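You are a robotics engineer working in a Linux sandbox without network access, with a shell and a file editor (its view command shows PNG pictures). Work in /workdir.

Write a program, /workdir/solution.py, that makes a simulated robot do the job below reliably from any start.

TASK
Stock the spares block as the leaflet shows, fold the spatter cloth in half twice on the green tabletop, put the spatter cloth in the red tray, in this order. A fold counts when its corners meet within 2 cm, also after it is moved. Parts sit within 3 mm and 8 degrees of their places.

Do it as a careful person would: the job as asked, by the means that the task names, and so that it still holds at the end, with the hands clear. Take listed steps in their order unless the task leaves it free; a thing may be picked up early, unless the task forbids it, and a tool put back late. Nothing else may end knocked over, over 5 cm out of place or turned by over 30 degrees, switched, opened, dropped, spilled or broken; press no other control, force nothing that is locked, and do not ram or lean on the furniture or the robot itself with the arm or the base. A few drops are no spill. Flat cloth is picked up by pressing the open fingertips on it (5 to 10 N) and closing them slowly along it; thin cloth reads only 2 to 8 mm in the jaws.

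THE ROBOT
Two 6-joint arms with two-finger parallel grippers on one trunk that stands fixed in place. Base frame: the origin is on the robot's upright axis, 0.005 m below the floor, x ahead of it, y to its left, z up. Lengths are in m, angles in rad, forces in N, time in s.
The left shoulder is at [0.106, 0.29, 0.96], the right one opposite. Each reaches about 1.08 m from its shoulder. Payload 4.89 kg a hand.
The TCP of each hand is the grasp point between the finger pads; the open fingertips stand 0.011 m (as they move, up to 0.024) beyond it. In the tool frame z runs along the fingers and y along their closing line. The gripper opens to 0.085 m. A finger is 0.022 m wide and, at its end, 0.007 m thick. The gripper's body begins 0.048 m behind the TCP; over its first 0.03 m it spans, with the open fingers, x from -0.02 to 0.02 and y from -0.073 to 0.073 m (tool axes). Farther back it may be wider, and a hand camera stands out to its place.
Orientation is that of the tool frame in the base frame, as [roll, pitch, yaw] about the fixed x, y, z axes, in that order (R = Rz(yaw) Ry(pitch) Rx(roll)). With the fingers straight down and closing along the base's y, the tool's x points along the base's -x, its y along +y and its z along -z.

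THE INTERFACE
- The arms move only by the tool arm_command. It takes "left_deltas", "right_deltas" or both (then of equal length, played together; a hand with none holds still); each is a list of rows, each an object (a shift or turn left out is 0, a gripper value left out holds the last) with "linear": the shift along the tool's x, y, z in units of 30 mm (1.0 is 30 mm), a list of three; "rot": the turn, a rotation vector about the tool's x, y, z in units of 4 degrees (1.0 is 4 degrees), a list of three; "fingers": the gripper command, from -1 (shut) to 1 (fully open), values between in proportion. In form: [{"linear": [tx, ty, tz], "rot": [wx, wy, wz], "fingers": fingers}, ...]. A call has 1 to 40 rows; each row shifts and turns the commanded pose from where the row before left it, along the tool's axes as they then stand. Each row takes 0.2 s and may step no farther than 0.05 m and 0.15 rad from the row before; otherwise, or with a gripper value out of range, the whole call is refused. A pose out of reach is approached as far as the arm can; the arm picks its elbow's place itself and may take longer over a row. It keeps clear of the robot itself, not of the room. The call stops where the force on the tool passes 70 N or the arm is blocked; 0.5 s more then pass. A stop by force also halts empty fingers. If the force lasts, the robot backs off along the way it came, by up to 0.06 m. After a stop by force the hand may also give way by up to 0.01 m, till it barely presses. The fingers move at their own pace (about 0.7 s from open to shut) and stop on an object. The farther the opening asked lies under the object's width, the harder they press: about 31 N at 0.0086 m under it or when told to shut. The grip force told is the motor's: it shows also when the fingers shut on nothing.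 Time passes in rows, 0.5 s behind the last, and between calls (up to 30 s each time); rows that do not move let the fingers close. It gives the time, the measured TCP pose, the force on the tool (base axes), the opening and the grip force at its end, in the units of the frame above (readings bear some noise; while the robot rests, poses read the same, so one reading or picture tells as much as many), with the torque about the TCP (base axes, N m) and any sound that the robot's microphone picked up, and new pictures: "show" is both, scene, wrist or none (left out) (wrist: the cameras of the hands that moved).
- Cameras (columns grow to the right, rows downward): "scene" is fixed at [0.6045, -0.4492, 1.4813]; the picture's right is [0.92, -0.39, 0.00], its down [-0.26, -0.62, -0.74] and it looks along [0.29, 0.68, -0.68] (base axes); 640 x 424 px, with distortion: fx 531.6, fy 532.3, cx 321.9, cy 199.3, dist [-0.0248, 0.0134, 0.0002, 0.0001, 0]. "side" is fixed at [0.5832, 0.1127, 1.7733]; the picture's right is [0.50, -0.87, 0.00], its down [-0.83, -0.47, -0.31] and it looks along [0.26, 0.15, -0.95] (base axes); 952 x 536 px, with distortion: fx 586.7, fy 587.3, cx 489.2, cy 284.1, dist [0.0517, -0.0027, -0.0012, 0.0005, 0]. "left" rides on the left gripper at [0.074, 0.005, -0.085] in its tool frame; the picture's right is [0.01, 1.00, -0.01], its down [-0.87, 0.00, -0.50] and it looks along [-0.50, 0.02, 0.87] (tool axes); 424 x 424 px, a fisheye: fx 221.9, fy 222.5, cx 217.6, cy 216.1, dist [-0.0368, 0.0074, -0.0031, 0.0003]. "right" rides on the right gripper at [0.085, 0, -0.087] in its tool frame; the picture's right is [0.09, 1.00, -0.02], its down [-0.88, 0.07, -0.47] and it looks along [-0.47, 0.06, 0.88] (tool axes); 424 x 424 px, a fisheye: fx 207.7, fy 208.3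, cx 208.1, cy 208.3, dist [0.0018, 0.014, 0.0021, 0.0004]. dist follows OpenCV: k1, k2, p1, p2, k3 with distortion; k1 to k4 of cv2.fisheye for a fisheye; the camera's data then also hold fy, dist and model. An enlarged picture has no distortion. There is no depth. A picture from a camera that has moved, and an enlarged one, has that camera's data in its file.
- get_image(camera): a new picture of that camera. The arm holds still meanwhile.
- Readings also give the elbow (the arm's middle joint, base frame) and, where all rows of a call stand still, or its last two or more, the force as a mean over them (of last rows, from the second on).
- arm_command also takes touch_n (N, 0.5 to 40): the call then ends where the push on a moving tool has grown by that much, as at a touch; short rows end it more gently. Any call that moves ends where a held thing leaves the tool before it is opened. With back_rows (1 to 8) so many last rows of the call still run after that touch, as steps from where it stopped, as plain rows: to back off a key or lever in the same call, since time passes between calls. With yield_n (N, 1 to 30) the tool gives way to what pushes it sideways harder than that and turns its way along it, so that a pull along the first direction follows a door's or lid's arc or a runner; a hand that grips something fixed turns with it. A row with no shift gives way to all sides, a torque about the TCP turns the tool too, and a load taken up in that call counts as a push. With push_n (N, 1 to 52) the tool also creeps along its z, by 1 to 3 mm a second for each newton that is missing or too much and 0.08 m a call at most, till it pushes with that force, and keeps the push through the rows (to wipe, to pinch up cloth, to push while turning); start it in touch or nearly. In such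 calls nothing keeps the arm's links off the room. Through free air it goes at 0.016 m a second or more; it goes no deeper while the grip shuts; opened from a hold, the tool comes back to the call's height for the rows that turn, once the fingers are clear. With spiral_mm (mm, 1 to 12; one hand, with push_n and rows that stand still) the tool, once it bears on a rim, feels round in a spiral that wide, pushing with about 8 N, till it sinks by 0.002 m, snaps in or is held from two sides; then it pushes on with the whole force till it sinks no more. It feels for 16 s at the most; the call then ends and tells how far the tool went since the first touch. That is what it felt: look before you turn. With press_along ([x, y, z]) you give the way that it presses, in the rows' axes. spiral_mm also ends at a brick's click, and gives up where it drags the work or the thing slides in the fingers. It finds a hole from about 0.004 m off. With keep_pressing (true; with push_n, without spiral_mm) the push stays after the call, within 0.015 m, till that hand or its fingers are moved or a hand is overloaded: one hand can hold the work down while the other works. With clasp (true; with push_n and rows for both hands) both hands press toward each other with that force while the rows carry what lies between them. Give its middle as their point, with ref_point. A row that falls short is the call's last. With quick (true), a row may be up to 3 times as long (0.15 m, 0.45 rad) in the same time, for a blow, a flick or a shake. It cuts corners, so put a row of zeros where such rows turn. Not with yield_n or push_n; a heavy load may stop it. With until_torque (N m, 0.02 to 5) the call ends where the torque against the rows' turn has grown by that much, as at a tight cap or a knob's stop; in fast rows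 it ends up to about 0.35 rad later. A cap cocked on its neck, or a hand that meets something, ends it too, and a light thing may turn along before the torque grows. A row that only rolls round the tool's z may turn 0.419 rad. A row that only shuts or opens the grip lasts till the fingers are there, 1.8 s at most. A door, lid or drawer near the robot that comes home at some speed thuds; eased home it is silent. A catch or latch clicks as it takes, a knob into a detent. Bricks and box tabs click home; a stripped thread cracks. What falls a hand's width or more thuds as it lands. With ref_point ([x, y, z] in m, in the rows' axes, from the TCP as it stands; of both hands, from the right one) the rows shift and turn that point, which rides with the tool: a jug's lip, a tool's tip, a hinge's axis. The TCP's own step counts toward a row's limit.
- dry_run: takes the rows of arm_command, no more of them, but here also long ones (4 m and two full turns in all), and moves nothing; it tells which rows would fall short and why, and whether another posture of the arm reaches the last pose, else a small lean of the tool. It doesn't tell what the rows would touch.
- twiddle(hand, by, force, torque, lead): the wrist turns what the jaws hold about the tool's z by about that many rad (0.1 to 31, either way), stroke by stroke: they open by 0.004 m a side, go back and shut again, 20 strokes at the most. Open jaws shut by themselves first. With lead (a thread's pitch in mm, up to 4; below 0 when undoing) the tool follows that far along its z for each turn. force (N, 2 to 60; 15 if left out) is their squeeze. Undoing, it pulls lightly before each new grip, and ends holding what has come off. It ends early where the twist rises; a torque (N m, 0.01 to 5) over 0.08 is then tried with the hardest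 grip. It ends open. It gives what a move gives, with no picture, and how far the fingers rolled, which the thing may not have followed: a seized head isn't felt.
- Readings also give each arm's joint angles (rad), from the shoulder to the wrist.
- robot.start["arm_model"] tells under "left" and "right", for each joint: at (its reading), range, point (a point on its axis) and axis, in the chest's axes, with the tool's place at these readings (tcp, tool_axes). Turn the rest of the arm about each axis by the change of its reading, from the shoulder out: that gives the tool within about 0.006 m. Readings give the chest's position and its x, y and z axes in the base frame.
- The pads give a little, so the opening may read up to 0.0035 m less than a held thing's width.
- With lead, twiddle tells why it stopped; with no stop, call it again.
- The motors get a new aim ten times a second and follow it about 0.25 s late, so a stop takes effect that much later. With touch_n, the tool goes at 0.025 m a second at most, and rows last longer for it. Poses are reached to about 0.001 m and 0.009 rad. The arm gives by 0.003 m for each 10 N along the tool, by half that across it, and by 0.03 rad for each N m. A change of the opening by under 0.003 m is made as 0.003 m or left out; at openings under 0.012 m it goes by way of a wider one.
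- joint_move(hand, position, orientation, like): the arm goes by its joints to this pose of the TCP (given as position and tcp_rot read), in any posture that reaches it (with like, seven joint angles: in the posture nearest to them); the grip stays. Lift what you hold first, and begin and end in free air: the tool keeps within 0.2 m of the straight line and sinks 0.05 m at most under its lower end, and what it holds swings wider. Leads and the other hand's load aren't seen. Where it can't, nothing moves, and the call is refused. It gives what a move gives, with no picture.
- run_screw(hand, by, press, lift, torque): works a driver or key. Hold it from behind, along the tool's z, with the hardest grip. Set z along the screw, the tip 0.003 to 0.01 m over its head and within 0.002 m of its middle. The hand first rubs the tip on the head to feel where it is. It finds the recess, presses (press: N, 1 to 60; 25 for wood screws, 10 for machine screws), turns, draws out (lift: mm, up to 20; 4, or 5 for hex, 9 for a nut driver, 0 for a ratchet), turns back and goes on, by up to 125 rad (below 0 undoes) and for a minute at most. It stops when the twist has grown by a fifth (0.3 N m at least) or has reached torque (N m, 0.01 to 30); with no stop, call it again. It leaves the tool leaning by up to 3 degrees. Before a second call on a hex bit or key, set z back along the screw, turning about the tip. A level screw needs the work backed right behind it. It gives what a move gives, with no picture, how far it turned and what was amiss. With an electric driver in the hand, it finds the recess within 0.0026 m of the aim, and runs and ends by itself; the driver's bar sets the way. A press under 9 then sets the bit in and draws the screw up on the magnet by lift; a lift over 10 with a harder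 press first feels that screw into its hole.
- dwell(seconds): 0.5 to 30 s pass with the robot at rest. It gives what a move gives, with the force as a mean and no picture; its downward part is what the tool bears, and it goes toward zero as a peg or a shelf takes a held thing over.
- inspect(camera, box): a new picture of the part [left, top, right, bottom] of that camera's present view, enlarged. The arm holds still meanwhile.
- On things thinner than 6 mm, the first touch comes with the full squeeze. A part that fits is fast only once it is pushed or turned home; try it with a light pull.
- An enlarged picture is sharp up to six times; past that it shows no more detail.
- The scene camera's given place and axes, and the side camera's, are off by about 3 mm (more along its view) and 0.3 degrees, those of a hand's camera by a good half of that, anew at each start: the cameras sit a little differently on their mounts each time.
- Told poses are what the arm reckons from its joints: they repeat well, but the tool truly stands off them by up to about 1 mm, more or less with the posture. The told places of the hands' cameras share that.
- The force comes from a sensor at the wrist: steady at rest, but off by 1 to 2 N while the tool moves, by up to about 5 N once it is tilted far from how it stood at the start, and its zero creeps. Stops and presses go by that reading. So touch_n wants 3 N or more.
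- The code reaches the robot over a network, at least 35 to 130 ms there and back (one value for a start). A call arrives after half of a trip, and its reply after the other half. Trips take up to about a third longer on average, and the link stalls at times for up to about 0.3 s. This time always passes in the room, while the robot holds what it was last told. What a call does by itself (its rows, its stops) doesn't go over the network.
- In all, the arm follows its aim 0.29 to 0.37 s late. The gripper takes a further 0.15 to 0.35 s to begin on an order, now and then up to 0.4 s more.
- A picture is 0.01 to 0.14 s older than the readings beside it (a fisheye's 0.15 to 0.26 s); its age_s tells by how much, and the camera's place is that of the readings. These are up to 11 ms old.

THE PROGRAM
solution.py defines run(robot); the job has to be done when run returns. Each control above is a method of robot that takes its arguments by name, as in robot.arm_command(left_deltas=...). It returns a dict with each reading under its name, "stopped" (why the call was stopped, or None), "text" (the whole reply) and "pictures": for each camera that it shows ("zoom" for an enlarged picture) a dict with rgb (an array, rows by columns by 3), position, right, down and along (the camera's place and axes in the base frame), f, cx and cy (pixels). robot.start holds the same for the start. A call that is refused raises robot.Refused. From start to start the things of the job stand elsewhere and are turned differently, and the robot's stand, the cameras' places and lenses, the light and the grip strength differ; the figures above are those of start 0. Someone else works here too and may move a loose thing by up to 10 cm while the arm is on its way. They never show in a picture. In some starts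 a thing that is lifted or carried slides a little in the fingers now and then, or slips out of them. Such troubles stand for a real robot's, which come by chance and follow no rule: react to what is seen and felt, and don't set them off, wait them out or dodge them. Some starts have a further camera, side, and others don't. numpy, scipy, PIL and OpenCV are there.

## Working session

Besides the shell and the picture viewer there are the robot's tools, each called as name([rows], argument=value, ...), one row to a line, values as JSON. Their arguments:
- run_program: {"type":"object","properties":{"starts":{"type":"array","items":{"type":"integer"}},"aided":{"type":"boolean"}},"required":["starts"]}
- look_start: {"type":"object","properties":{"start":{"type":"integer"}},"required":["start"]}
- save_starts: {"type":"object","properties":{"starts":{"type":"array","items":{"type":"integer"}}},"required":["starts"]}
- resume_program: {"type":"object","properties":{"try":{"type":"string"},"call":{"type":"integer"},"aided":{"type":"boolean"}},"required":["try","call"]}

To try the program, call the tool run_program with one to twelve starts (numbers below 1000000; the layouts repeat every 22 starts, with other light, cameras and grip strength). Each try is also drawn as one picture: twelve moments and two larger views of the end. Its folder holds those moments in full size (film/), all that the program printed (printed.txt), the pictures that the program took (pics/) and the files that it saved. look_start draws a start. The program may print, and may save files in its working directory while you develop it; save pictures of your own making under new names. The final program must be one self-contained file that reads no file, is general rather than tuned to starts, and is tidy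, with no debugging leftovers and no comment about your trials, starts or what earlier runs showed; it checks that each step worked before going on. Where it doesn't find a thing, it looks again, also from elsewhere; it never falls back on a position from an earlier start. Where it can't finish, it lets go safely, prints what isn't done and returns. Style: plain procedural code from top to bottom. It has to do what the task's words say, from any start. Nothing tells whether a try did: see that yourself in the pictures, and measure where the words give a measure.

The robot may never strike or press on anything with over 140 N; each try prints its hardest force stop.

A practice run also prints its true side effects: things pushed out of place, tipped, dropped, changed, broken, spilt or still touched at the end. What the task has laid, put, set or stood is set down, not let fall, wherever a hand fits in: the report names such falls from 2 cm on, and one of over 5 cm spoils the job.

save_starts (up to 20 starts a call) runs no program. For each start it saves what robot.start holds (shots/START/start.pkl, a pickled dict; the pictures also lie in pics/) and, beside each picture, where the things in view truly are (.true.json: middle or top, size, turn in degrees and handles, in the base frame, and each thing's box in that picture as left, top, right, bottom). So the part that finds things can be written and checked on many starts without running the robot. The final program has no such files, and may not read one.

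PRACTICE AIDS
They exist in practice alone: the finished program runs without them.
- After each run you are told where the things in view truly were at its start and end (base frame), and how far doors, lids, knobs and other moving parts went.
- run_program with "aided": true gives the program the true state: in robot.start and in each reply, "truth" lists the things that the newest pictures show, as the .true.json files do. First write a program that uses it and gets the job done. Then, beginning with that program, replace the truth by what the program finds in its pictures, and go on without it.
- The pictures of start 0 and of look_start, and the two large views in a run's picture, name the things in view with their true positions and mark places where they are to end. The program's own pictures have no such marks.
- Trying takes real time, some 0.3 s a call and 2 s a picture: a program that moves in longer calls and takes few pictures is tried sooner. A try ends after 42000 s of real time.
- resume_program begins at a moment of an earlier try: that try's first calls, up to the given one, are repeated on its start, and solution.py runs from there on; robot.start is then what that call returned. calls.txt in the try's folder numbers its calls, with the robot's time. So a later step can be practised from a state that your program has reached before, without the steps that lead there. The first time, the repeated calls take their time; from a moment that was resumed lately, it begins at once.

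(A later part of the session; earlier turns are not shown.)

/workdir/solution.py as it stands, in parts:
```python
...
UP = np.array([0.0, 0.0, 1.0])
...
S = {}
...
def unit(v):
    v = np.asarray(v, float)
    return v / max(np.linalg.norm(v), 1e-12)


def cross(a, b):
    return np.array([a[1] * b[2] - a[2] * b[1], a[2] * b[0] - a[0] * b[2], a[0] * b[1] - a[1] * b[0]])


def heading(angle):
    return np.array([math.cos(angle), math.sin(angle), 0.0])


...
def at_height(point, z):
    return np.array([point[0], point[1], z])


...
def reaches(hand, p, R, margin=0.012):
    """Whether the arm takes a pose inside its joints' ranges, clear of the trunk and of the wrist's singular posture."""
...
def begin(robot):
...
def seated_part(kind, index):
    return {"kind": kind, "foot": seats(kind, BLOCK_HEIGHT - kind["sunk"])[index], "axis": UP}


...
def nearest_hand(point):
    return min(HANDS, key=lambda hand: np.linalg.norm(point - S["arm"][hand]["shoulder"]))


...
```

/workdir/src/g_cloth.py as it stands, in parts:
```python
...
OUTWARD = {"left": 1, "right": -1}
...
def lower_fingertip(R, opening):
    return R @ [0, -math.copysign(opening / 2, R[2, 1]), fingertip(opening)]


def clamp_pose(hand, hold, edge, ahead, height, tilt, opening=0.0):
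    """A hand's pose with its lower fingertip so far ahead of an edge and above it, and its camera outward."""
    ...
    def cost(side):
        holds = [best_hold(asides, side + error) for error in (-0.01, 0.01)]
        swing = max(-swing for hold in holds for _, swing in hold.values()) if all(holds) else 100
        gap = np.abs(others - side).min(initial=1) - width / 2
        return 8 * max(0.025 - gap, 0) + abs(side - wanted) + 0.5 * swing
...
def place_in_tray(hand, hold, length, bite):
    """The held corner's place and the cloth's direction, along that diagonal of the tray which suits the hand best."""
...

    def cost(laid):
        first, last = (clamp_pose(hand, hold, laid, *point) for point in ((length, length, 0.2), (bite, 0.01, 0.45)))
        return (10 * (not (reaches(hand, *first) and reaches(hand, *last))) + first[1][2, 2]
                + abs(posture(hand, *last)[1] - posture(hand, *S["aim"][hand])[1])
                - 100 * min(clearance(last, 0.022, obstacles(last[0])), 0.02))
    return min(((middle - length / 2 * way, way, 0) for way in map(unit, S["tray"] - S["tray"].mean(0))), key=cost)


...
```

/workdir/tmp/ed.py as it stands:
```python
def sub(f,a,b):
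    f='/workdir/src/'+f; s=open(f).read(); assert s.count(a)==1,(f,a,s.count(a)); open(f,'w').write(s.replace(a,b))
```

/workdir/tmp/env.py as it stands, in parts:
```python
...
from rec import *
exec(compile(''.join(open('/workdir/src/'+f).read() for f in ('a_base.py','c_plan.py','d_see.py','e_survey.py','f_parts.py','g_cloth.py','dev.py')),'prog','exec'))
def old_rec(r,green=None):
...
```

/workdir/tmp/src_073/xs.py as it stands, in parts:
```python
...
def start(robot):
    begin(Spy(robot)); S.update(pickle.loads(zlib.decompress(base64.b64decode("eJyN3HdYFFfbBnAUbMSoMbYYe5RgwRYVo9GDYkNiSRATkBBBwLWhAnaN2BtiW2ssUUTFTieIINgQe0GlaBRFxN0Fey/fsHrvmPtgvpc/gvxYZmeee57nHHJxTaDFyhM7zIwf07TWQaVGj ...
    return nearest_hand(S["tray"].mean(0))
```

```bash
cd /workdir/tmp && python - <<'EOF'
from ed import sub
sub('g_cloth.py', '''    def cost(laid):
        first, last = (clamp_pose(hand, hold, laid, *point) for point in ((length, length, 0.2), (bite, 0.01, 0.45)))
        return (10 * (not (reaches(hand, *first) and reaches(hand, *last))) + first[1][2, 2]
''', '''    def cost(laid):
        points = ((length, length, 0.2), (bite, 0.01, 0.45))
        first, last = (clamp_pose(hand, hold, laid, *point) for point in points)
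        shortfall = sum(np.linalg.norm(laid[0] + ahead * laid[1] + height * UP - p - lower_fingertip(R, 0))
                        for (ahead, height, _), (p, R) in zip(points, (first, last)))
        return (10 * (not (reaches(hand, *first, 0.03) and reaches(hand, *last, 0.03))) + 300 * shortfall + first[1][2, 2]
''')
EOF
cd .. && ./fin && cat > tmp/v2.py <<'EOF'
import sys, pickle, math, importlib.util, json, glob
import numpy as np
def load(path):
    spec = importlib.util.spec_from_file_location('s', path); m = importlib.util.module_from_spec(spec); spec.loader.exec_module(m); return m
np.set_printoptions(precision=3, suppress=True)
s = load('/workdir/solution.py'); S = s.S
def case(tag, c, yaw, size, b, top):
    u = s.heading(math.radians(yaw)) * size[0] / 2; v = s.cross(s.UP, s.unit(u)) * size[1] / 2
    S.update(top=top, block=(b[0], b[1], math.radians(b[2])), tray=np.array([np.array([*c, top]) + u * i + v * j for i, j in ((-1, -1), (1, -1), (1, 1), (-1, 1))]))
    S["seated"] = {(kk["name"], i): s.seated_part(kk, i) for kk in s.KINDS for i in range(4)}
    hand = s.nearest_hand(S["tray"].mean(0)); hold = {hand: (0, 0)}
    mid = S["tray"].mean(0); way = s.unit(s.at_height(mid - S["arm"][hand]["shoulder"], 0))
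    S["aim"][hand] = s.clamp_pose(hand, hold, (mid - s.OUTWARD[hand] * 0.12 * s.cross(s.UP, way), way, 0), -0.14, 0.26, 0.2)
    L, bite = 0.19, 0.026; hang = L - bite
    laid = s.place_in_tray(hand, hold, L, bite)
    out = []
    for pt in [(L - .008, hang + .1, .2), (L - .008, hang + .02, .2), (L - .012, hang - .005, .25), (L - .07, hang - .045, .3), (bite + .033, .052, .31), (bite + .002, .008, .45), (-.008, .09, .45)]:
        p, R = s.clamp_pose(hand, hold, laid, *pt)
        sh = np.linalg.norm(laid[0] + pt[0] * laid[1] + pt[1] * s.UP - p - s.lower_fingertip(R, 0))
        out.append(f"{sh * 1000:3.0f}/{math.acos(-R[2, 2]):.2f}{'' if s.reaches(hand, p, R, 0.004) else '!'}")
    print(tag, hand[0], f"d {np.linalg.norm((mid - S['arm'][hand]['shoulder'])[:2]):.3f} ang {math.degrees(math.atan2(laid[1] @ s.cross(s.UP, way), laid[1] @ way)):4.0f}", *out)
for k in range(40):
    class R: start = pickle.load(open(f'/workdir/shots/{k}/start.pkl', 'rb'))
    s.begin(R)
    T = {}
    for f in glob.glob(f'/workdir/shots/{k}/pics/*.true.json'):
        t = json.load(open(f)); t = t["things"] if isinstance(t, dict) else t
        T.update({x["name"]: x for x in t})
    t, b = T["red tray"], T["spares block"]
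    case(k, t["top"][:2], t["yaw"], t["size"], (*b["centre"][:2], b["yaw"]), T["green tabletop"]["top"][2])
for k, (c, yaw, b, top) in {194: ((1.009, .325), -96, (0.798, .404, -107), .746), 198: ((.978, .371), -94, (.783, .428, -89), .745), 202: ((.995, .284), -102, (.802, .411, -108), .738), 201: ((.994,.322), -112, (.808,.37,-88), .744), 199: ((1.023, -.206), -134, (.92, .103, 63), .744)}.items():
    case(k, c, yaw, (.2, .2), b, top)
EOF
python tmp/v2.py
```

```text
 1828 11125 88803 solution.py
0 l d 0.919 ang   44   0/0.75   0/0.65   0/0.60   0/0.30   0/0.31   0/0.25   0/0.45
1 r d 0.986 ang  -12   0/1.15   0/1.05   0/1.00   0/0.55   0/0.31   0/0.45   0/0.45
2 r d 0.925 ang  -10   0/0.65   0/0.60   0/0.55   0/0.30   0/0.31   0/0.35   0/0.45
3 l d 0.939 ang   29   0/0.80   0/0.70   0/0.65   0/0.35   0/0.31   0/0.25   0/0.45
4 l d 0.945 ang  -49   0/0.95   0/0.80   0/0.80   0/0.50   0/0.31   0/0.25   0/0.45
5 r d 0.893 ang    5   0/0.55   0/0.45   0/0.40   0/0.30   0/0.31   0/0.45   0/0.45
6 l d 0.858 ang  -47   0/0.45   0/0.30   0/0.25   0/0.30   0/0.31   0/0.25   0/0.45
7 l d 0.865 ang  -46   0/0.45   0/0.35   0/0.30   0/0.30   0/0.31   0/0.25   0/0.45
8 l d 0.962 ang  -46   0/1.10   0/0.95   0/0.90   0/0.55   0/0.31   0/0.25   0/0.45
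9 r d 0.897 ang   -5   0/0.55   0/0.45   0/0.45   0/0.30   0/0.31   0/0.45   0/0.45
10 r d 0.949 ang  -21   0/0.85   0/0.75   0/0.70   0/0.40   0/0.31   0/0.35   0/0.45
11 l d 0.909 ang   34   0/0.65   0/0.55   0/0.50   0/0.30   0/0.31   0/0.35   0/0.45
12 r d 0.985 ang   -7   0/1.10   0/1.00   0/0.95   0/0.55   0/0.31   0/0.30   0/0.45
13 l d 0.887 ang   45   0/0.55   0/0.45   0/0.40   0/0.30   0/0.31   0/0.25   0/0.45
14 r d 0.952 ang   -2   0/0.80   0/0.75   0/0.70   0/0.40   0/0.31   0/0.30   0/0.45
15 r d 0.863 ang    1   0/0.45   0/0.35   0/0.30   0/0.30   0/0.31   0/0.25   0/0.45
16 l d 0.867 ang   48   0/0.45   0/0.35   0/0.30   0/0.30   0/0.31   0/0.25   0/0.45
17 l d 0.918 ang   35   0/0.70   0/0.60   0/0.55   0/0.30   0/0.31   0/0.25   0/0.45
18 l d 0.954 ang  -45   0/1.00   0/0.90   0/0.85   0/0.50   0/0.31   0/0.30   0/0.45
19 l d 0.877 ang  -41   0/0.50   0/0.40   0/0.35   0/0.30   0/0.31   0/0.25   0/0.45
20 r d 0.950 ang  -27   0/0.90   0/0.80   0/0.75   0/0.40   0/0.31   0/0.25   0/0.45
21 r d 0.903 ang    5   0/0.55   0/0.50   0/0.45   0/0.30   0/0.31   0/0.45   0/0.45
22 l d 0.919 ang   44   0/0.75   0/0.65   0/0.60   0/0.30   0/0.31   0/0.25   0/0.45
23 r d 0.987 ang  -11   0/1.15   0/1.05   0/1.00   0/0.55   0/0.31   0/0.45   0/0.45
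24 r d 0.925 ang  -10   0/0.65   0/0.60   0/0.55   0/0.30   0/0.31   0/0.35   0/0.45
25 l d 0.939 ang   29   0/0.80   0/0.70   0/0.65   0/0.35   0/0.31   0/0.25   0/0.45
26 l d 0.945 ang  -49   0/0.95   0/0.80   0/0.75   0/0.50   0/0.31   0/0.25   0/0.45
27 r d 0.893 ang    5   0/0.55   0/0.45   0/0.40   0/0.30   0/0.31   0/0.45   0/0.45
28 l d 0.858 ang  -47   0/0.45   0/0.30   0/0.25   0/0.30   0/0.31   0/0.25   0/0.45
29 l d 0.865 ang  -46   0/0.45   0/0.35   0/0.30   0/0.30   0/0.31   0/0.25   0/0.45
30 l d 0.962 ang  -46   0/1.10   0/0.95   0/0.90   0/0.55   0/0.31   0/0.25   0/0.45Traceback (most recent call last):
  File "/workdir/tmp/v2.py", line 30, in <module>
    case(k, t["top"][:2], t["yaw"], t["size"], (*b["centre"][:2], b["yaw"]), T["green tabletop"]["top"][2])
            ~^^^^^^^
KeyError: 'top'
```

```bash
cd /workdir && sed -i 's/^for k in range(40):/for k in range(22):/' tmp/v2.py && python tmp/v2.py > tmp/new.txt; sed 's#/workdir/solution.py#/workdir/tmp/solution_072.py#' tmp/v2.py > tmp/v2o.py; python tmp/v2o.py > tmp/old.txt; diff tmp/old.txt tmp/new.txt; tail -5 tmp/new.txt
```

```text
194 l d 0.954 ang  -45   0/1.00   0/0.90   0/0.85   0/0.50   0/0.31   0/0.25   0/0.45
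198 l d 0.920 ang   44   0/0.75   0/0.65   0/0.60   0/0.30   0/0.31   0/0.25   0/0.45
202 l d 0.945 ang  -49   0/0.95   0/0.80   0/0.75   0/0.50   0/0.31   0/0.25   0/0.45
201 l d 0.939 ang   29   0/0.80   0/0.70   0/0.65   0/0.35   0/0.31   0/0.25   0/0.45
199 r d 0.987 ang  -12   0/1.15   0/1.05   0/1.00   0/0.55   0/0.31   0/0.45   0/0.45
```

```bash
cd /workdir && python - <<'EOF'
import re
src = open('tmp/v2.py').read()
src = src.replace('''    case(k, t["top"][:2], t["yaw"], t["size"],''', '''    for d in ((0.06, 0), (0.03, -0.07)): case(k, np.array(t["top"][:2]) + d, t["yaw"], t["size"],''')
open('tmp/v3.py', 'w').write(src)
EOF
python tmp/v3.py | sort -k4 -n | tail -14
```

```text
4 l d 0.987 ang  -45   1/1.15   0/1.05   0/0.95   0/0.75   0/0.41   0/0.45   0/0.45
8 l d 0.992 ang  -42   3/1.15   0/1.10   0/1.00   0/0.75   0/0.41   0/0.30   0/0.45
18 l d 0.993 ang  -41   5/1.15   0/1.10   0/1.00   0/0.75   0/0.41   0/0.30   0/0.45
3 l d 0.999 ang   29   5/1.20   2/1.15   0/1.10   0/0.70   0/0.36   0/0.25   0/0.45
1 r d 1.003 ang   -7   0/1.05   0/1.00   0/0.95   0/0.65   0/0.31   0/0.45   0/0.45
4 l d 1.004 ang  -49  27/1.15  22/1.10  18/1.10   0/0.80   0/0.61   0/0.50   0/0.45
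10 r d 1.008 ang  -20   4/1.25   2/1.15   0/1.15   0/0.70   0/0.36   0/0.35   0/0.45
12 r d 1.008 ang   -3   0/1.10   0/1.05   0/0.95   0/0.65   0/0.36   0/0.45   0/0.45
20 r d 1.010 ang  -27  16/1.20  13/1.15   9/1.10   0/0.80   0/0.41   0/0.25   0/0.45
14 r d 1.012 ang   -1   0/1.20   0/1.10   0/1.00   0/0.70   0/0.36   0/0.30   0/0.45
18 l d 1.014 ang  -46  35/1.15  29/1.10  25/1.10   0/0.85   0/0.66   0/0.50   0/0.45
8 l d 1.022 ang  -46  44/1.15  39/1.10  36/1.10   0/0.95   0/0.71   0/0.75   0/0.45
1 r d 1.045 ang  -11  40/1.25  39/1.20  35/1.15   0/1.00   0/0.51   0/0.45   0/0.45
12 r d 1.045 ang   -6  36/1.25  36/1.20  32/1.15   0/0.95   0/0.51   0/1.15   0/0.45
```

run_program(starts=[214,215,216,217,218,219,220,221,222,223,224])

```text
start 214: the program ran to its end; ended at 573 s after 246 calls; force stops 0; side effects: none; picture: runs/081_start214/film.png
truly, at the start (base frame, m): spares block middle [0.74, 0.445, 0.756], turned -80.0 degrees; gas nozzle middle [0.694, 0.599, 0.759], turned 132.0 degrees; contact tip middle [0.632, 0.348, 0.739], turned 108.0 degrees; gas nozzle middle [0.637, 0.388, 0.759], turned 160.0 degrees; contact tip middle [0.678, 0.291, 0.739], turned 105.0 degrees; gas nozzle middle [0.612, 0.255, 0.759], turned -161.0 degrees; contact tip middle [0.818, 0.295, 0.739], turned 73.0 degrees; gas nozzle middle [0.644, 0.514, 0.759], turned -138.0 degrees; contact tip middle [0.746, 0.287, 0.739], turned 85.0 degrees; spatter cloth middle [0.855, 0.124, 0.735], its own corners [[0.706, 0.261, 0.734], [0.711, -0.018, 0.735], [1.004, 0.003, 0.734], [0.996, 0.247, 0.734]], 97% lying open; green tabletop top [0.922, -0.259, 0.733], turned -91.0 degrees; red tray top [0.927, 0.425, 0.737], turned -87.0 degrees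; blue work t-shirt middle [0.739, -0.287, 0.756], its own corners (two of the hem, then the upper outer ends) [[0.815, -0.09, 0.735], [0.737, -0.229, 0.735], [0.854, -0.322, 0.746], [0.816, -0.161, 0.749]], the middle of its top edge [0.752, -0.449, 0.774], 23% lying open
truly, at the end (base frame, m): spares block middle [0.74, 0.445, 0.756], turned -80.0 degrees; gas nozzle middle [0.771, 0.388, 0.782], turned 72.0 degrees; contact tip middle [0.709, 0.502, 0.767], turned 91.0 degrees; gas nozzle middle [0.756, 0.469, 0.782], turned -112.0 degrees; contact tip middle [0.716, 0.462, 0.767], turned 75.0 degrees; gas nozzle middle [0.749, 0.509, 0.782], turned -69.0 degrees; contact tip middle [0.731, 0.382, 0.767], turned 120.0 degrees; gas nozzle middle [0.763, 0.43, 0.782], turned -66.0 degrees; contact tip middle [0.723, 0.422, 0.767], turned 75.0 degrees; spatter cloth middle [0.922, 0.416, 0.742], its own corners [[0.855, 0.356, 0.741], [0.857, 0.359, 0.742], [0.863, 0.358, 0.745], [0.859, 0.357, 0.738]], 26% lying open; green tabletop top [0.922, -0.259, 0.733], turned -91.0 degrees; red tray top [0.927, 0.425, 0.737], turned -87.0 degrees

start 215: the program ran to its end; ended at 525 s after 248 calls; force stops 0; side effects: none; picture: runs/081_start215/film.png
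truly, at the start (base frame, m): spares block middle [0.799, 0.39, 0.761], turned -99.0 degrees; gas nozzle middle [0.689, 0.375, 0.763], turned 46.0 degrees; contact tip middle [0.697, 0.318, 0.745], turned 111.0 degrees; gas nozzle middle [0.685, 0.497, 0.763], turned -178.0 degrees; contact tip middle [0.705, 0.249, 0.745], turned 76.0 degrees; gas nozzle middle [0.727, 0.402, 0.763], turned 118.0 degrees; contact tip middle [0.798, 0.281, 0.745], turned 85.0 degrees; gas nozzle middle [0.657, 0.259, 0.763], turned 125.0 degrees; contact tip middle [0.773, 0.243, 0.745], turned 99.0 degrees; spatter cloth middle [0.793, 0.066, 0.741], its own corners [[0.654, 0.213, 0.74], [0.639, -0.065, 0.741], [0.932, -0.064, 0.74], [0.941, 0.178, 0.74]], 96% lying open; green tabletop top [0.932, -0.325, 0.739], turned -94.0 degrees; red tray top [0.975, 0.35, 0.743], turned -104.0 degrees; oil can middle [0.483, 0.69, 0.832], turned 125.0 degrees
truly, at the end (base frame, m): spares block middle [0.799, 0.39, 0.761], turned -99.0 degrees; gas nozzle middle [0.821, 0.406, 0.786], turned 96.0 degrees; contact tip middle [0.776, 0.374, 0.771], turned 118.0 degrees; gas nozzle middle [0.815, 0.367, 0.786], turned -174.0 degrees; contact tip middle [0.77, 0.335, 0.771], turned 119.0 degrees; gas nozzle middle [0.828, 0.445, 0.786], turned 173.0 degrees; contact tip middle [0.79, 0.451, 0.771], turned 105.0 degrees; gas nozzle middle [0.808, 0.328, 0.786], turned -165.0 degrees; contact tip middle [0.783, 0.413, 0.771], turned 75.0 degrees; spatter cloth middle [0.97, 0.339, 0.748], its own corners [[0.888, 0.303, 0.749], [0.892, 0.301, 0.75], [0.898, 0.301, 0.751], [0.894, 0.304, 0.744]], 26% lying open; green tabletop top [0.932, -0.325, 0.739], turned -94.0 degrees; red tray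 top [0.975, 0.35, 0.743], turned -104.0 degrees; oil can middle [0.483, 0.69, 0.832], turned 125.0 degrees

start 216: the program ran to its end; ended at 538 s after 255 calls; force stops 0; side effects: none; picture: runs/081_start216/film.png
truly, at the start (base frame, m): spares block middle [0.798, 0.404, 0.77], turned -107.0 degrees; gas nozzle middle [0.738, 0.516, 0.772], turned 54.0 degrees; contact tip middle [0.75, 0.26, 0.752], turned 79.0 degrees; gas nozzle middle [0.717, 0.438, 0.772], turned 152.0 degrees; contact tip middle [0.701, 0.223, 0.752], turned 79.0 degrees; gas nozzle middle [0.672, 0.19, 0.772], turned 72.0 degrees; contact tip middle [0.827, 0.277, 0.752], turned 89.0 degrees; gas nozzle middle [0.696, 0.332, 0.772], turned -40.0 degrees; contact tip middle [0.811, 0.245, 0.752], turned 88.0 degrees; spatter cloth middle [0.813, 0.035, 0.747], its own corners [[0.689, 0.194, 0.747], [0.648, -0.081, 0.748], [0.94, -0.108, 0.747], [0.972, 0.134, 0.747]], 98% lying open; green tabletop top [0.935, -0.363, 0.746], turned -96.0 degrees; red tray top [1.009, 0.325, 0.75], turned -96.0 degrees; degreaser spray bottle middle [0.522, 0.685, 0.858], turned 150.0 degrees
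truly, at the end (base frame, m): spares block middle [0.798, 0.404, 0.77], turned -107.0 degrees; gas nozzle middle [0.812, 0.377, 0.796], turned 38.0 degrees; contact tip middle [0.772, 0.39, 0.781], turned 74.0 degrees; gas nozzle middle [0.823, 0.419, 0.796], turned 173.0 degrees; contact tip middle [0.759, 0.349, 0.781], turned 61.0 degrees; gas nozzle middle [0.8, 0.337, 0.796], turned 148.0 degrees; contact tip middle [0.796, 0.471, 0.781], turned 118.0 degrees; gas nozzle middle [0.837, 0.459, 0.796], turned 38.0 degrees; contact tip middle [0.784, 0.431, 0.781], turned 102.0 degrees; spatter cloth middle [0.994, 0.332, 0.754], its own corners [[0.946, 0.408, 0.753], [0.947, 0.404, 0.754], [0.949, 0.4, 0.756], [0.947, 0.404, 0.751]], 26% lying open; green tabletop top [0.935, -0.363, 0.746], turned -96.0 degrees; red tray top [1.009, 0.325, 0.75], turned -96.0 degrees; degreaser spray bottle middle [0.522, 0.685, 0.858], turned 150.0 degrees

start 217: the program ran to its end; ended at 543 s after 249 calls; force stops 0; side effects: none; picture: runs/081_start217/film.png
truly, at the start (base frame, m): spares block middle [0.733, 0.531, 0.758], turned -79.0 degrees; gas nozzle middle [0.587, 0.34, 0.761], turned 126.0 degrees; contact tip middle [0.639, 0.408, 0.741], turned 134.0 degrees; gas nozzle middle [0.631, 0.586, 0.761], turned 137.0 degrees; contact tip middle [0.667, 0.354, 0.741], turned 106.0 degrees; gas nozzle middle [0.588, 0.614, 0.761], turned 72.0 degrees; contact tip middle [0.798, 0.389, 0.741], turned 110.0 degrees; gas nozzle middle [0.615, 0.537, 0.761], turned -164.0 degrees; contact tip middle [0.739, 0.359, 0.741], turned 96.0 degrees; spatter cloth middle [0.826, 0.189, 0.737], its own corners [[0.661, 0.305, 0.736], [0.701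, 0.029, 0.738], [0.989, 0.087, 0.736], [0.95, 0.329, 0.736]], 97% lying open; green tabletop top [0.991, -0.169, 0.736], turned -83.0 degrees; red tray top [0.934, 0.495, 0.739], turned -81.0 degrees; short steel tube middle [0.527, 0.792, 0.796], turned 128.0 degrees
truly, at the end (base frame, m): spares block middle [0.733, 0.531, 0.758], turned -79.0 degrees; gas nozzle middle [0.749, 0.554, 0.784], turned 49.0 degrees; contact tip middle [0.717, 0.507, 0.769], turned 74.0 degrees; gas nozzle middle [0.764, 0.475, 0.784], turned 44.0 degrees; contact tip middle [0.71, 0.547, 0.769], turned 165.0 degrees; gas nozzle middle [0.757, 0.515, 0.784], turned 68.0 degrees; contact tip middle [0.724, 0.468, 0.769], turned 105.0 degrees; gas nozzle middle [0.742, 0.595, 0.784], turned -128.0 degrees; contact tip middle [0.701, 0.586, 0.769], turned 135.0 degrees; spatter cloth middle [0.918, 0.499, 0.743], its own corners [[0.852, 0.562, 0.742], [0.852, 0.556, 0.744], [0.856, 0.551, 0.746], [0.856, 0.56, 0.74]], 26% lying open; green tabletop top [0.991, -0.169, 0.736], turned -83.0 degrees; red tray top [0.934, 0.495, 0.739], turned -81.0 degrees

start 218: the program ran to its end; ended at 621 s after 277 calls; force stops 0; side effects: none; picture: runs/081_start218/film.png
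truly, at the start (base frame, m): spares block middle [0.898, -0.146, 0.767], turned -116.0 degrees; gas nozzle middle [0.838, -0.044, 0.769], turned -120.0 degrees; contact tip middle [0.76, -0.191, 0.75], turned 43.0 degrees; gas nozzle middle [0.816, -0.138, 0.769], turned -116.0 degrees; contact tip middle [0.744, -0.296, 0.75], turned 49.0 degrees; gas nozzle middle [0.736, -0.144, 0.769], turned 33.0 degrees; contact tip middle [0.82, -0.242, 0.75], turned 49.0 degrees; gas nozzle middle [0.999, -0.095, 0.769], turned 75.0 degrees; contact tip middle [0.743, -0.239, 0.75], turned 36.0 degrees; spatter cloth middle [0.676, -0.446, 0.746], its own corners [[0.66, -0.245, 0.746], [0.473, -0.451, 0.747], [0.701, -0.636, 0.746], [0.863, -0.451, 0.746]], 96% lying open; green tabletop top [0.538, -0.833, 0.745], turned -132.0 degrees; red tray top [1.004, -0.313, 0.749], turned -156.0 degrees; water bottle middle [0.847, 0.201, 0.881], turned 61.0 degrees; blue work t-shirt middle [0.382, -0.733, 0.767], its own corners (two of the hem, then the upper outer ends) [[0.57, -0.636, 0.746], [0.419, -0.688, 0.746], [0.445, -0.835, 0.757], [0.523, -0.69, 0.761]], the middle of its top edge [0.284, -0.862, 0.786], 23% lying open
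truly, at the end (base frame, m): spares block middle [0.898, -0.146, 0.767], turned -116.0 degrees; gas nozzle middle [0.907, -0.172, 0.791], turned -76.0 degrees; contact tip middle [0.889, -0.121, 0.777], turned 90.0 degrees; gas nozzle middle [0.924, -0.137, 0.791], turned -172.0 degrees; contact tip middle [0.855, -0.19, 0.777], turned 105.0 degrees; gas nozzle middle [0.889, -0.207, 0.791], turned 66.0 degrees; contact tip middle [0.906, -0.086, 0.777], turned 46.0 degrees; gas nozzle middle [0.941, -0.103, 0.791], turned 121.0 degrees; contact tip middle [0.871, -0.155, 0.777], turned 90.0 degrees; spatter cloth middle [0.994, -0.305, 0.753], its own corners [[0.907, -0.281, 0.753], [0.918, -0.277, 0.751], [0.919, -0.281, 0.75], [0.925, -0.282, 0.762]], 25% lying open; green tabletop top [0.538, -0.833, 0.745], turned -132.0 degrees; red tray top [1.004, -0.313, 0.749], turned -156.0 degrees

start 219: the program ran to its end; ended at 540 s after 245 calls; force stops 0; side effects: none; picture: runs/081_start219/film.png
truly, at the start (base frame, m): spares block middle [0.836, -0.181, 0.755], turned -157.0 degrees; gas nozzle middle [0.841, -0.101, 0.757], turned -178.0 degrees; contact tip middle [0.743, -0.232, 0.738], turned 34.0 degrees; gas nozzle middle [0.699, -0.195, 0.757], turned -89.0 degrees; contact tip middle [0.687, -0.25, 0.738], turned 32.0 degrees; gas nozzle middle [0.903, -0.068, 0.757], turned -58.0 degrees; contact tip middle [0.808, -0.277, 0.738], turned 31.0 degrees; gas nozzle middle [0.992, -0.159, 0.757], turned -89.0 degrees; contact tip middle [0.748, -0.311, 0.738], turned 66.0 degrees; spatter cloth middle [0.721, -0.525, 0.733], its own corners [[0.735, -0.324, 0.733], [0.52, -0.501, 0.734], [0.719, -0.717, 0.733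], [0.905, -0.558, 0.733]], 98% lying open; green tabletop top [0.462, -0.828, 0.732], turned -140.0 degrees; red tray top [0.963, -0.398, 0.736], turned -129.0 degrees; blue work t-shirt middle [0.321, -0.707, 0.754], its own corners (two of the hem, then the upper outer ends) [[0.521, -0.637, 0.733], [0.364, -0.668, 0.733], [0.369, -0.817, 0.744], [0.467, -0.684, 0.748]], the middle of its top edge [0.207, -0.822, 0.773], 23% lying open; degreaser spray bottle middle [0.849, 0.18, 0.844], turned -71.0 degrees
truly, at the end (base frame, m): spares block middle [0.836, -0.181, 0.755], turned -157.0 degrees; gas nozzle middle [0.863, -0.192, 0.78], turned -98.0 degrees; contact tip middle [0.847, -0.154, 0.765], turned 14.0 degrees; gas nozzle middle [0.826, -0.207, 0.78], turned -74.0 degrees; contact tip middle [0.772, -0.186, 0.765], turned 13.0 degrees; gas nozzle middle [0.787, -0.223, 0.78], turned -52.0 degrees; contact tip middle [0.885, -0.138, 0.765], turned -1.0 degrees; gas nozzle middle [0.901, -0.177, 0.78], turned -74.0 degrees; contact tip middle [0.81, -0.17, 0.765], turned 14.0 degrees; spatter cloth middle [0.949, -0.398, 0.74], its own corners [[0.864, -0.413, 0.74], [0.859, -0.411, 0.738], [0.866, -0.41, 0.737], [0.865, -0.411, 0.743]], 26% lying open; green tabletop top [0.462, -0.828, 0.732], turned -140.0 degrees; red tray top [0.963, -0.398, 0.736], turned -129.0 degrees

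start 220: the program ran to its end; ended at 536 s after 247 calls; force stops 0; side effects: none; picture: runs/081_start220/film.png
truly, at the start (base frame, m): spares block middle [0.783, 0.428, 0.768], turned -89.0 degrees; gas nozzle middle [0.697, 0.427, 0.77], turned 29.0 degrees; contact tip middle [0.712, 0.316, 0.751], turned 72.0 degrees; gas nozzle middle [0.663, 0.437, 0.77], turned 27.0 degrees; contact tip middle [0.703, 0.269, 0.751], turned 111.0 degrees; gas nozzle middle [0.666, 0.379, 0.77], turned 136.0 degrees; contact tip middle [0.897, 0.223, 0.751], turned 66.0 degrees; gas nozzle middle [0.701, 0.361, 0.77], turned 2.0 degrees; contact tip middle [0.778, 0.238, 0.751], turned 54.0 degrees; spatter cloth middle [0.795, 0.078, 0.746], its own corners [[0.662, 0.23, 0.746], [0.636, -0.047, 0.747], [0.929, -0.059, 0.746], [0.948, 0.185, 0.746]], 96% lying open; green tabletop top [0.943, -0.329, 0.745], turned -93.0 degrees; red tray top [0.978, 0.371, 0.749], turned -94.0 degrees; black paint tin middle [0.504, 0.686, 0.805], turned 22.0 degrees; blue work t-shirt middle [0.759, -0.35, 0.767], its own corners (two of the hem, then the upper outer ends) [[0.843, -0.156, 0.746], [0.759, -0.292, 0.746], [0.872, -0.389, 0.757], [0.841, -0.228, 0.761]], the middle of its top edge [0.765, -0.512, 0.786], 23% lying open
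truly, at the end (base frame, m): spares block middle [0.783, 0.428, 0.768], turned -89.0 degrees; gas nozzle middle [0.802, 0.49, 0.794], turned -16.0 degrees; contact tip middle [0.764, 0.366, 0.779], turned 77.0 degrees; gas nozzle middle [0.803, 0.449, 0.794], turned 108.0 degrees; contact tip middle [0.761, 0.448, 0.779], turned 121.0 degrees; gas nozzle middle [0.804, 0.408, 0.794], turned 164.0 degrees; contact tip middle [0.763, 0.407, 0.779], turned 79.0 degrees; gas nozzle middle [0.805, 0.367, 0.794], turned 2.0 degrees; contact tip middle [0.761, 0.489, 0.779], turned 150.0 degrees; spatter cloth middle [0.973, 0.358, 0.754], its own corners [[0.898, 0.306, 0.754], [0.901, 0.306, 0.755], [0.909, 0.306, 0.757], [0.905, 0.308, 0.75]], 26% lying open; green tabletop top [0.943, -0.329, 0.745], turned -93.0 degrees; red tray top [0.978, 0.371, 0.749], turned -94.0 degrees; black paint tin middle [0.504, 0.686, 0.805], turned 22.0 degrees

start 221: the program ran to its end; ended at 556 s after 248 calls; force stops 0; side effects: none; picture: runs/081_start221/film.png
truly, at the start (base frame, m): spares block middle [0.92, 0.102, 0.768], turned 63.0 degrees; gas nozzle middle [0.85, -0.041, 0.771], turned -51.0 degrees; contact tip middle [0.79, -0.091, 0.75], turned 45.0 degrees; gas nozzle middle [0.801, -0.019, 0.771], turned 28.0 degrees; contact tip middle [0.754, -0.118, 0.75], turned 52.0 degrees; gas nozzle middle [0.665, -0.146, 0.771], turned -169.0 degrees; contact tip middle [0.852, -0.124, 0.75], turned 57.0 degrees; gas nozzle middle [0.918, -0.035, 0.771], turned 39.0 degrees; contact tip middle [0.832, -0.169, 0.75], turned 55.0 degrees; spatter cloth middle [0.768, -0.36, 0.746], its own corners [[0.753, -0.158, 0.745], [0.565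, -0.365, 0.746], [0.793, -0.55, 0.745], [0.955, -0.365, 0.745]], 97% lying open; green tabletop top [0.611, -0.715, 0.744], turned -129.0 degrees; red tray top [1.023, -0.207, 0.748], turned -134.0 degrees; black paint tin middle [0.797, 0.347, 0.805], turned 136.0 degrees; blue work t-shirt middle [0.449, -0.623, 0.767], its own corners (two of the hem, then the upper outer ends) [[0.631, -0.516, 0.745], [0.484, -0.577, 0.745], [0.518, -0.722, 0.756], [0.587, -0.572, 0.76]], the middle of its top edge [0.359, -0.759, 0.785], 23% lying open
truly, at the end (base frame, m): spares block middle [0.92, 0.102, 0.768], turned 63.0 degrees; gas nozzle middle [0.93, 0.17, 0.795], turned 22.0 degrees; contact tip middle [0.968, 0.15, 0.779], turned 133.0 degrees; gas nozzle middle [0.891, 0.093, 0.795], turned 88.0 degrees; contact tip middle [0.929, 0.074, 0.779], turned 90.0 degrees; gas nozzle middle [0.872, 0.055, 0.795], turned -80.0 degrees; contact tip middle [0.949, 0.112, 0.779], turned 60.0 degrees; gas nozzle middle [0.911, 0.132, 0.795], turned 128.0 degrees; contact tip middle [0.909, 0.035, 0.779], turned 58.0 degrees; spatter cloth middle [1.019, -0.201, 0.755], its own corners [[0.932, -0.221, 0.753], [0.928, -0.21, 0.753], [0.932, -0.21, 0.751], [0.931, -0.196, 0.755]], 27% lying open; green tabletop top [0.611, -0.715, 0.744], turned -129.0 degrees; red tray top [1.023, -0.207, 0.748], turned -134.0 degrees; blue work t-shirt middle [0.449, -0.623, 0.767], its own corners (two of the hem, then the upper outer ends) [[0.631, -0.516, 0.745], [0.484, -0.577, 0.745], [0.518, -0.722, 0.756], [0.587, -0.572, 0.76]], the middle of its top edge [0.359, -0.759, 0.785], 23% lying open

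start 222: the program ran to its end; ended at 552 s after 249 calls; force stops 0; side effects: none; picture: runs/081_start222/film.png
truly, at the start (base frame, m): spares block middle [0.831, -0.123, 0.756], turned -128.0 degrees; gas nozzle middle [0.589, -0.283, 0.759], turned -60.0 degrees; contact tip middle [0.715, -0.18, 0.739], turned 61.0 degrees; gas nozzle middle [0.776, -0.064, 0.759], turned -110.0 degrees; contact tip middle [0.688, -0.205, 0.739], turned 43.0 degrees; gas nozzle middle [0.828, -0.01, 0.759], turned 2.0 degrees; contact tip middle [0.762, -0.225, 0.739], turned 40.0 degrees; gas nozzle middle [0.734, -0.132, 0.759], turned 159.0 degrees; contact tip middle [0.752, -0.295, 0.739], turned 43.0 degrees; spatter cloth middle [0.696, -0.425, 0.735], its own corners [[0.673, -0.226, 0.734], [0.494, -0.437, 0.736], [0.729, -0.614, 0.734], [0.883, -0.421, 0.734]], 97% lying open; green tabletop top [0.562, -0.831, 0.734], turned -128.0 degrees; red tray top [0.971, -0.263, 0.738], turned -135.0 degrees; short steel tube middle [0.713, 0.196, 0.794], turned -109.0 degrees; water bottle middle [0.911, 0.138, 0.869], turned 82.0 degrees; blue work t-shirt middle [0.399, -0.742, 0.756], its own corners (two of the hem, then the upper outer ends) [[0.579, -0.632, 0.735], [0.433, -0.695, 0.735], [0.469, -0.839, 0.746], [0.536, -0.689, 0.75]], the middle of its top edge [0.311, -0.879, 0.774], 23% lying open; brush jar middle [1.049, 0.074, 0.789], turned 137.0 degrees
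truly, at the end (base frame, m): spares block middle [0.831, -0.123, 0.756], turned -128.0 degrees; gas nozzle middle [0.808, -0.184, 0.782], turned -16.0 degrees; contact tip middle [0.827, -0.095, 0.767], turned 44.0 degrees; gas nozzle middle [0.834, -0.152, 0.782], turned -50.0 degrees; contact tip middle [0.777, -0.159, 0.767], turned 46.0 degrees; gas nozzle middle [0.859, -0.119, 0.782], turned 92.0 degrees; contact tip middle [0.852, -0.062, 0.767], turned 28.0 degrees; gas nozzle middle [0.884, -0.087, 0.782], turned -141.0 degrees; contact tip middle [0.802, -0.127, 0.767], turned 45.0 degrees; spatter cloth middle [0.96, -0.259, 0.742], its own corners [[0.874, -0.263, 0.742], [0.868, -0.266, 0.741], [0.873, -0.267, 0.739], [0.877, -0.26, 0.745]], 26% lying open; green tabletop top [0.562, -0.831, 0.734], turned -128.0 degrees; red tray top [0.971, -0.263, 0.738], turned -135.0 degrees; round frame foot middle [0.667, 0.486, 0.753], turned 18.0 degrees

start 223: the program ran to its end; ended at 574 s after 259 calls; force stops 0; side effects: none; picture: runs/081_start223/film.png
truly, at the start (base frame, m): spares block middle [0.808, 0.37, 0.766], turned -88.0 degrees; gas nozzle middle [0.734, 0.411, 0.769], turned -30.0 degrees; contact tip middle [0.747, 0.266, 0.75], turned 69.0 degrees; gas nozzle middle [0.728, 0.49, 0.769], turned -54.0 degrees; contact tip middle [0.697, 0.226, 0.75], turned 79.0 degrees; gas nozzle middle [0.744, 0.35, 0.769], turned -34.0 degrees; contact tip middle [0.792, 0.183, 0.75], turned 87.0 degrees; gas nozzle middle [0.682, 0.306, 0.769], turned -128.0 degrees; contact tip middle [0.913, 0.191, 0.75], turned 83.0 degrees; spatter cloth middle [0.88, 0.034, 0.745], its own corners [[0.741, 0.181, 0.745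], [0.726, -0.097, 0.746], [1.019, -0.097, 0.745], [1.028, 0.147, 0.745]], 97% lying open; green tabletop top [0.934, -0.369, 0.744], turned -96.0 degrees; red tray top [0.994, 0.322, 0.748], turned -112.0 degrees; water bottle middle [0.57, 0.681, 0.88], turned 150.0 degrees; blue work t-shirt middle [0.749, -0.38, 0.766], its own corners (two of the hem, then the upper outer ends) [[0.843, -0.191, 0.745], [0.752, -0.323, 0.745], [0.86, -0.426, 0.756], [0.837, -0.263, 0.76]], the middle of its top edge [0.747, -0.543, 0.785], 23% lying open
truly, at the end (base frame, m): spares block middle [0.808, 0.37, 0.766], turned -88.0 degrees; gas nozzle middle [0.828, 0.35, 0.791], turned 25.0 degrees; contact tip middle [0.79, 0.309, 0.777], turned 119.0 degrees; gas nozzle middle [0.828, 0.391, 0.791], turned -25.0 degrees; contact tip middle [0.786, 0.429, 0.777], turned 150.0 degrees; gas nozzle middle [0.83, 0.311, 0.791], turned -33.0 degrees; contact tip middle [0.788, 0.389, 0.777], turned 151.0 degrees; gas nozzle middle [0.825, 0.43, 0.791], turned -31.0 degrees; contact tip middle [0.789, 0.349, 0.777], turned 59.0 degrees; spatter cloth middle [0.979, 0.31, 0.752], its own corners [[0.891, 0.284, 0.753], [0.898, 0.281, 0.754], [0.905, 0.281, 0.756], [0.895, 0.287, 0.749]], 26% lying open; green tabletop top [0.934, -0.369, 0.744], turned -96.0 degrees; red tray top [0.994, 0.322, 0.748], turned -112.0 degrees; water bottle middle [0.57, 0.681, 0.88], turned 150.0 degrees

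start 224: the program ran to its end; ended at 620 s after 270 calls; force stops 0; side effects: none; picture: runs/081_start224/film.png
truly, at the start (base frame, m): spares block middle [0.802, 0.411, 0.761], turned -108.0 degrees; gas nozzle middle [0.691, 0.477, 0.764], turned -157.0 degrees; contact tip middle [0.685, 0.263, 0.743], turned 88.0 degrees; gas nozzle middle [0.735, 0.471, 0.764], turned 104.0 degrees; contact tip middle [0.803, 0.188, 0.743], turned 88.0 degrees; gas nozzle middle [0.693, 0.332, 0.764], turned 106.0 degrees; contact tip middle [0.823, 0.262, 0.743], turned 90.0 degrees; gas nozzle middle [0.673, 0.359, 0.764], turned -139.0 degrees; contact tip middle [0.734, 0.227, 0.743], turned 83.0 degrees; spatter cloth middle [0.855, 0.032, 0.739], its own corners [[0.718, 0.18, 0.738], [0.7, -0.098, 0.74], [0.993, -0.101, 0.738], [1.005, 0.14, 0.738]], 97% lying open; green tabletop top [0.924, -0.36, 0.738], turned -95.0 degrees; red tray top [0.995, 0.284, 0.741], turned -102.0 degrees
truly, at the end (base frame, m): spares block middle [0.802, 0.411, 0.761], turned -108.0 degrees; gas nozzle middle [0.802, 0.345, 0.788], turned 153.0 degrees; contact tip middle [0.763, 0.357, 0.772], turned 60.0 degrees; gas nozzle middle [0.841, 0.464, 0.788], turned 22.0 degrees; contact tip middle [0.776, 0.397, 0.772], turned 90.0 degrees; gas nozzle middle [0.828, 0.424, 0.788], turned -142.0 degrees; contact tip middle [0.801, 0.477, 0.772], turned 136.0 degrees; gas nozzle middle [0.815, 0.384, 0.788], turned -80.0 degrees; contact tip middle [0.789, 0.437, 0.772], turned 150.0 degrees; spatter cloth middle [0.981, 0.293, 0.746], its own corners [[0.945, 0.375, 0.744], [0.942, 0.368, 0.746], [0.945, 0.369, 0.748], [0.938, 0.366, 0.742]],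 26% lying open; green tabletop top [0.924, -0.36, 0.738], turned -95.0 degrees; red tray top [0.995, 0.284, 0.741], turned -102.0 degrees
```

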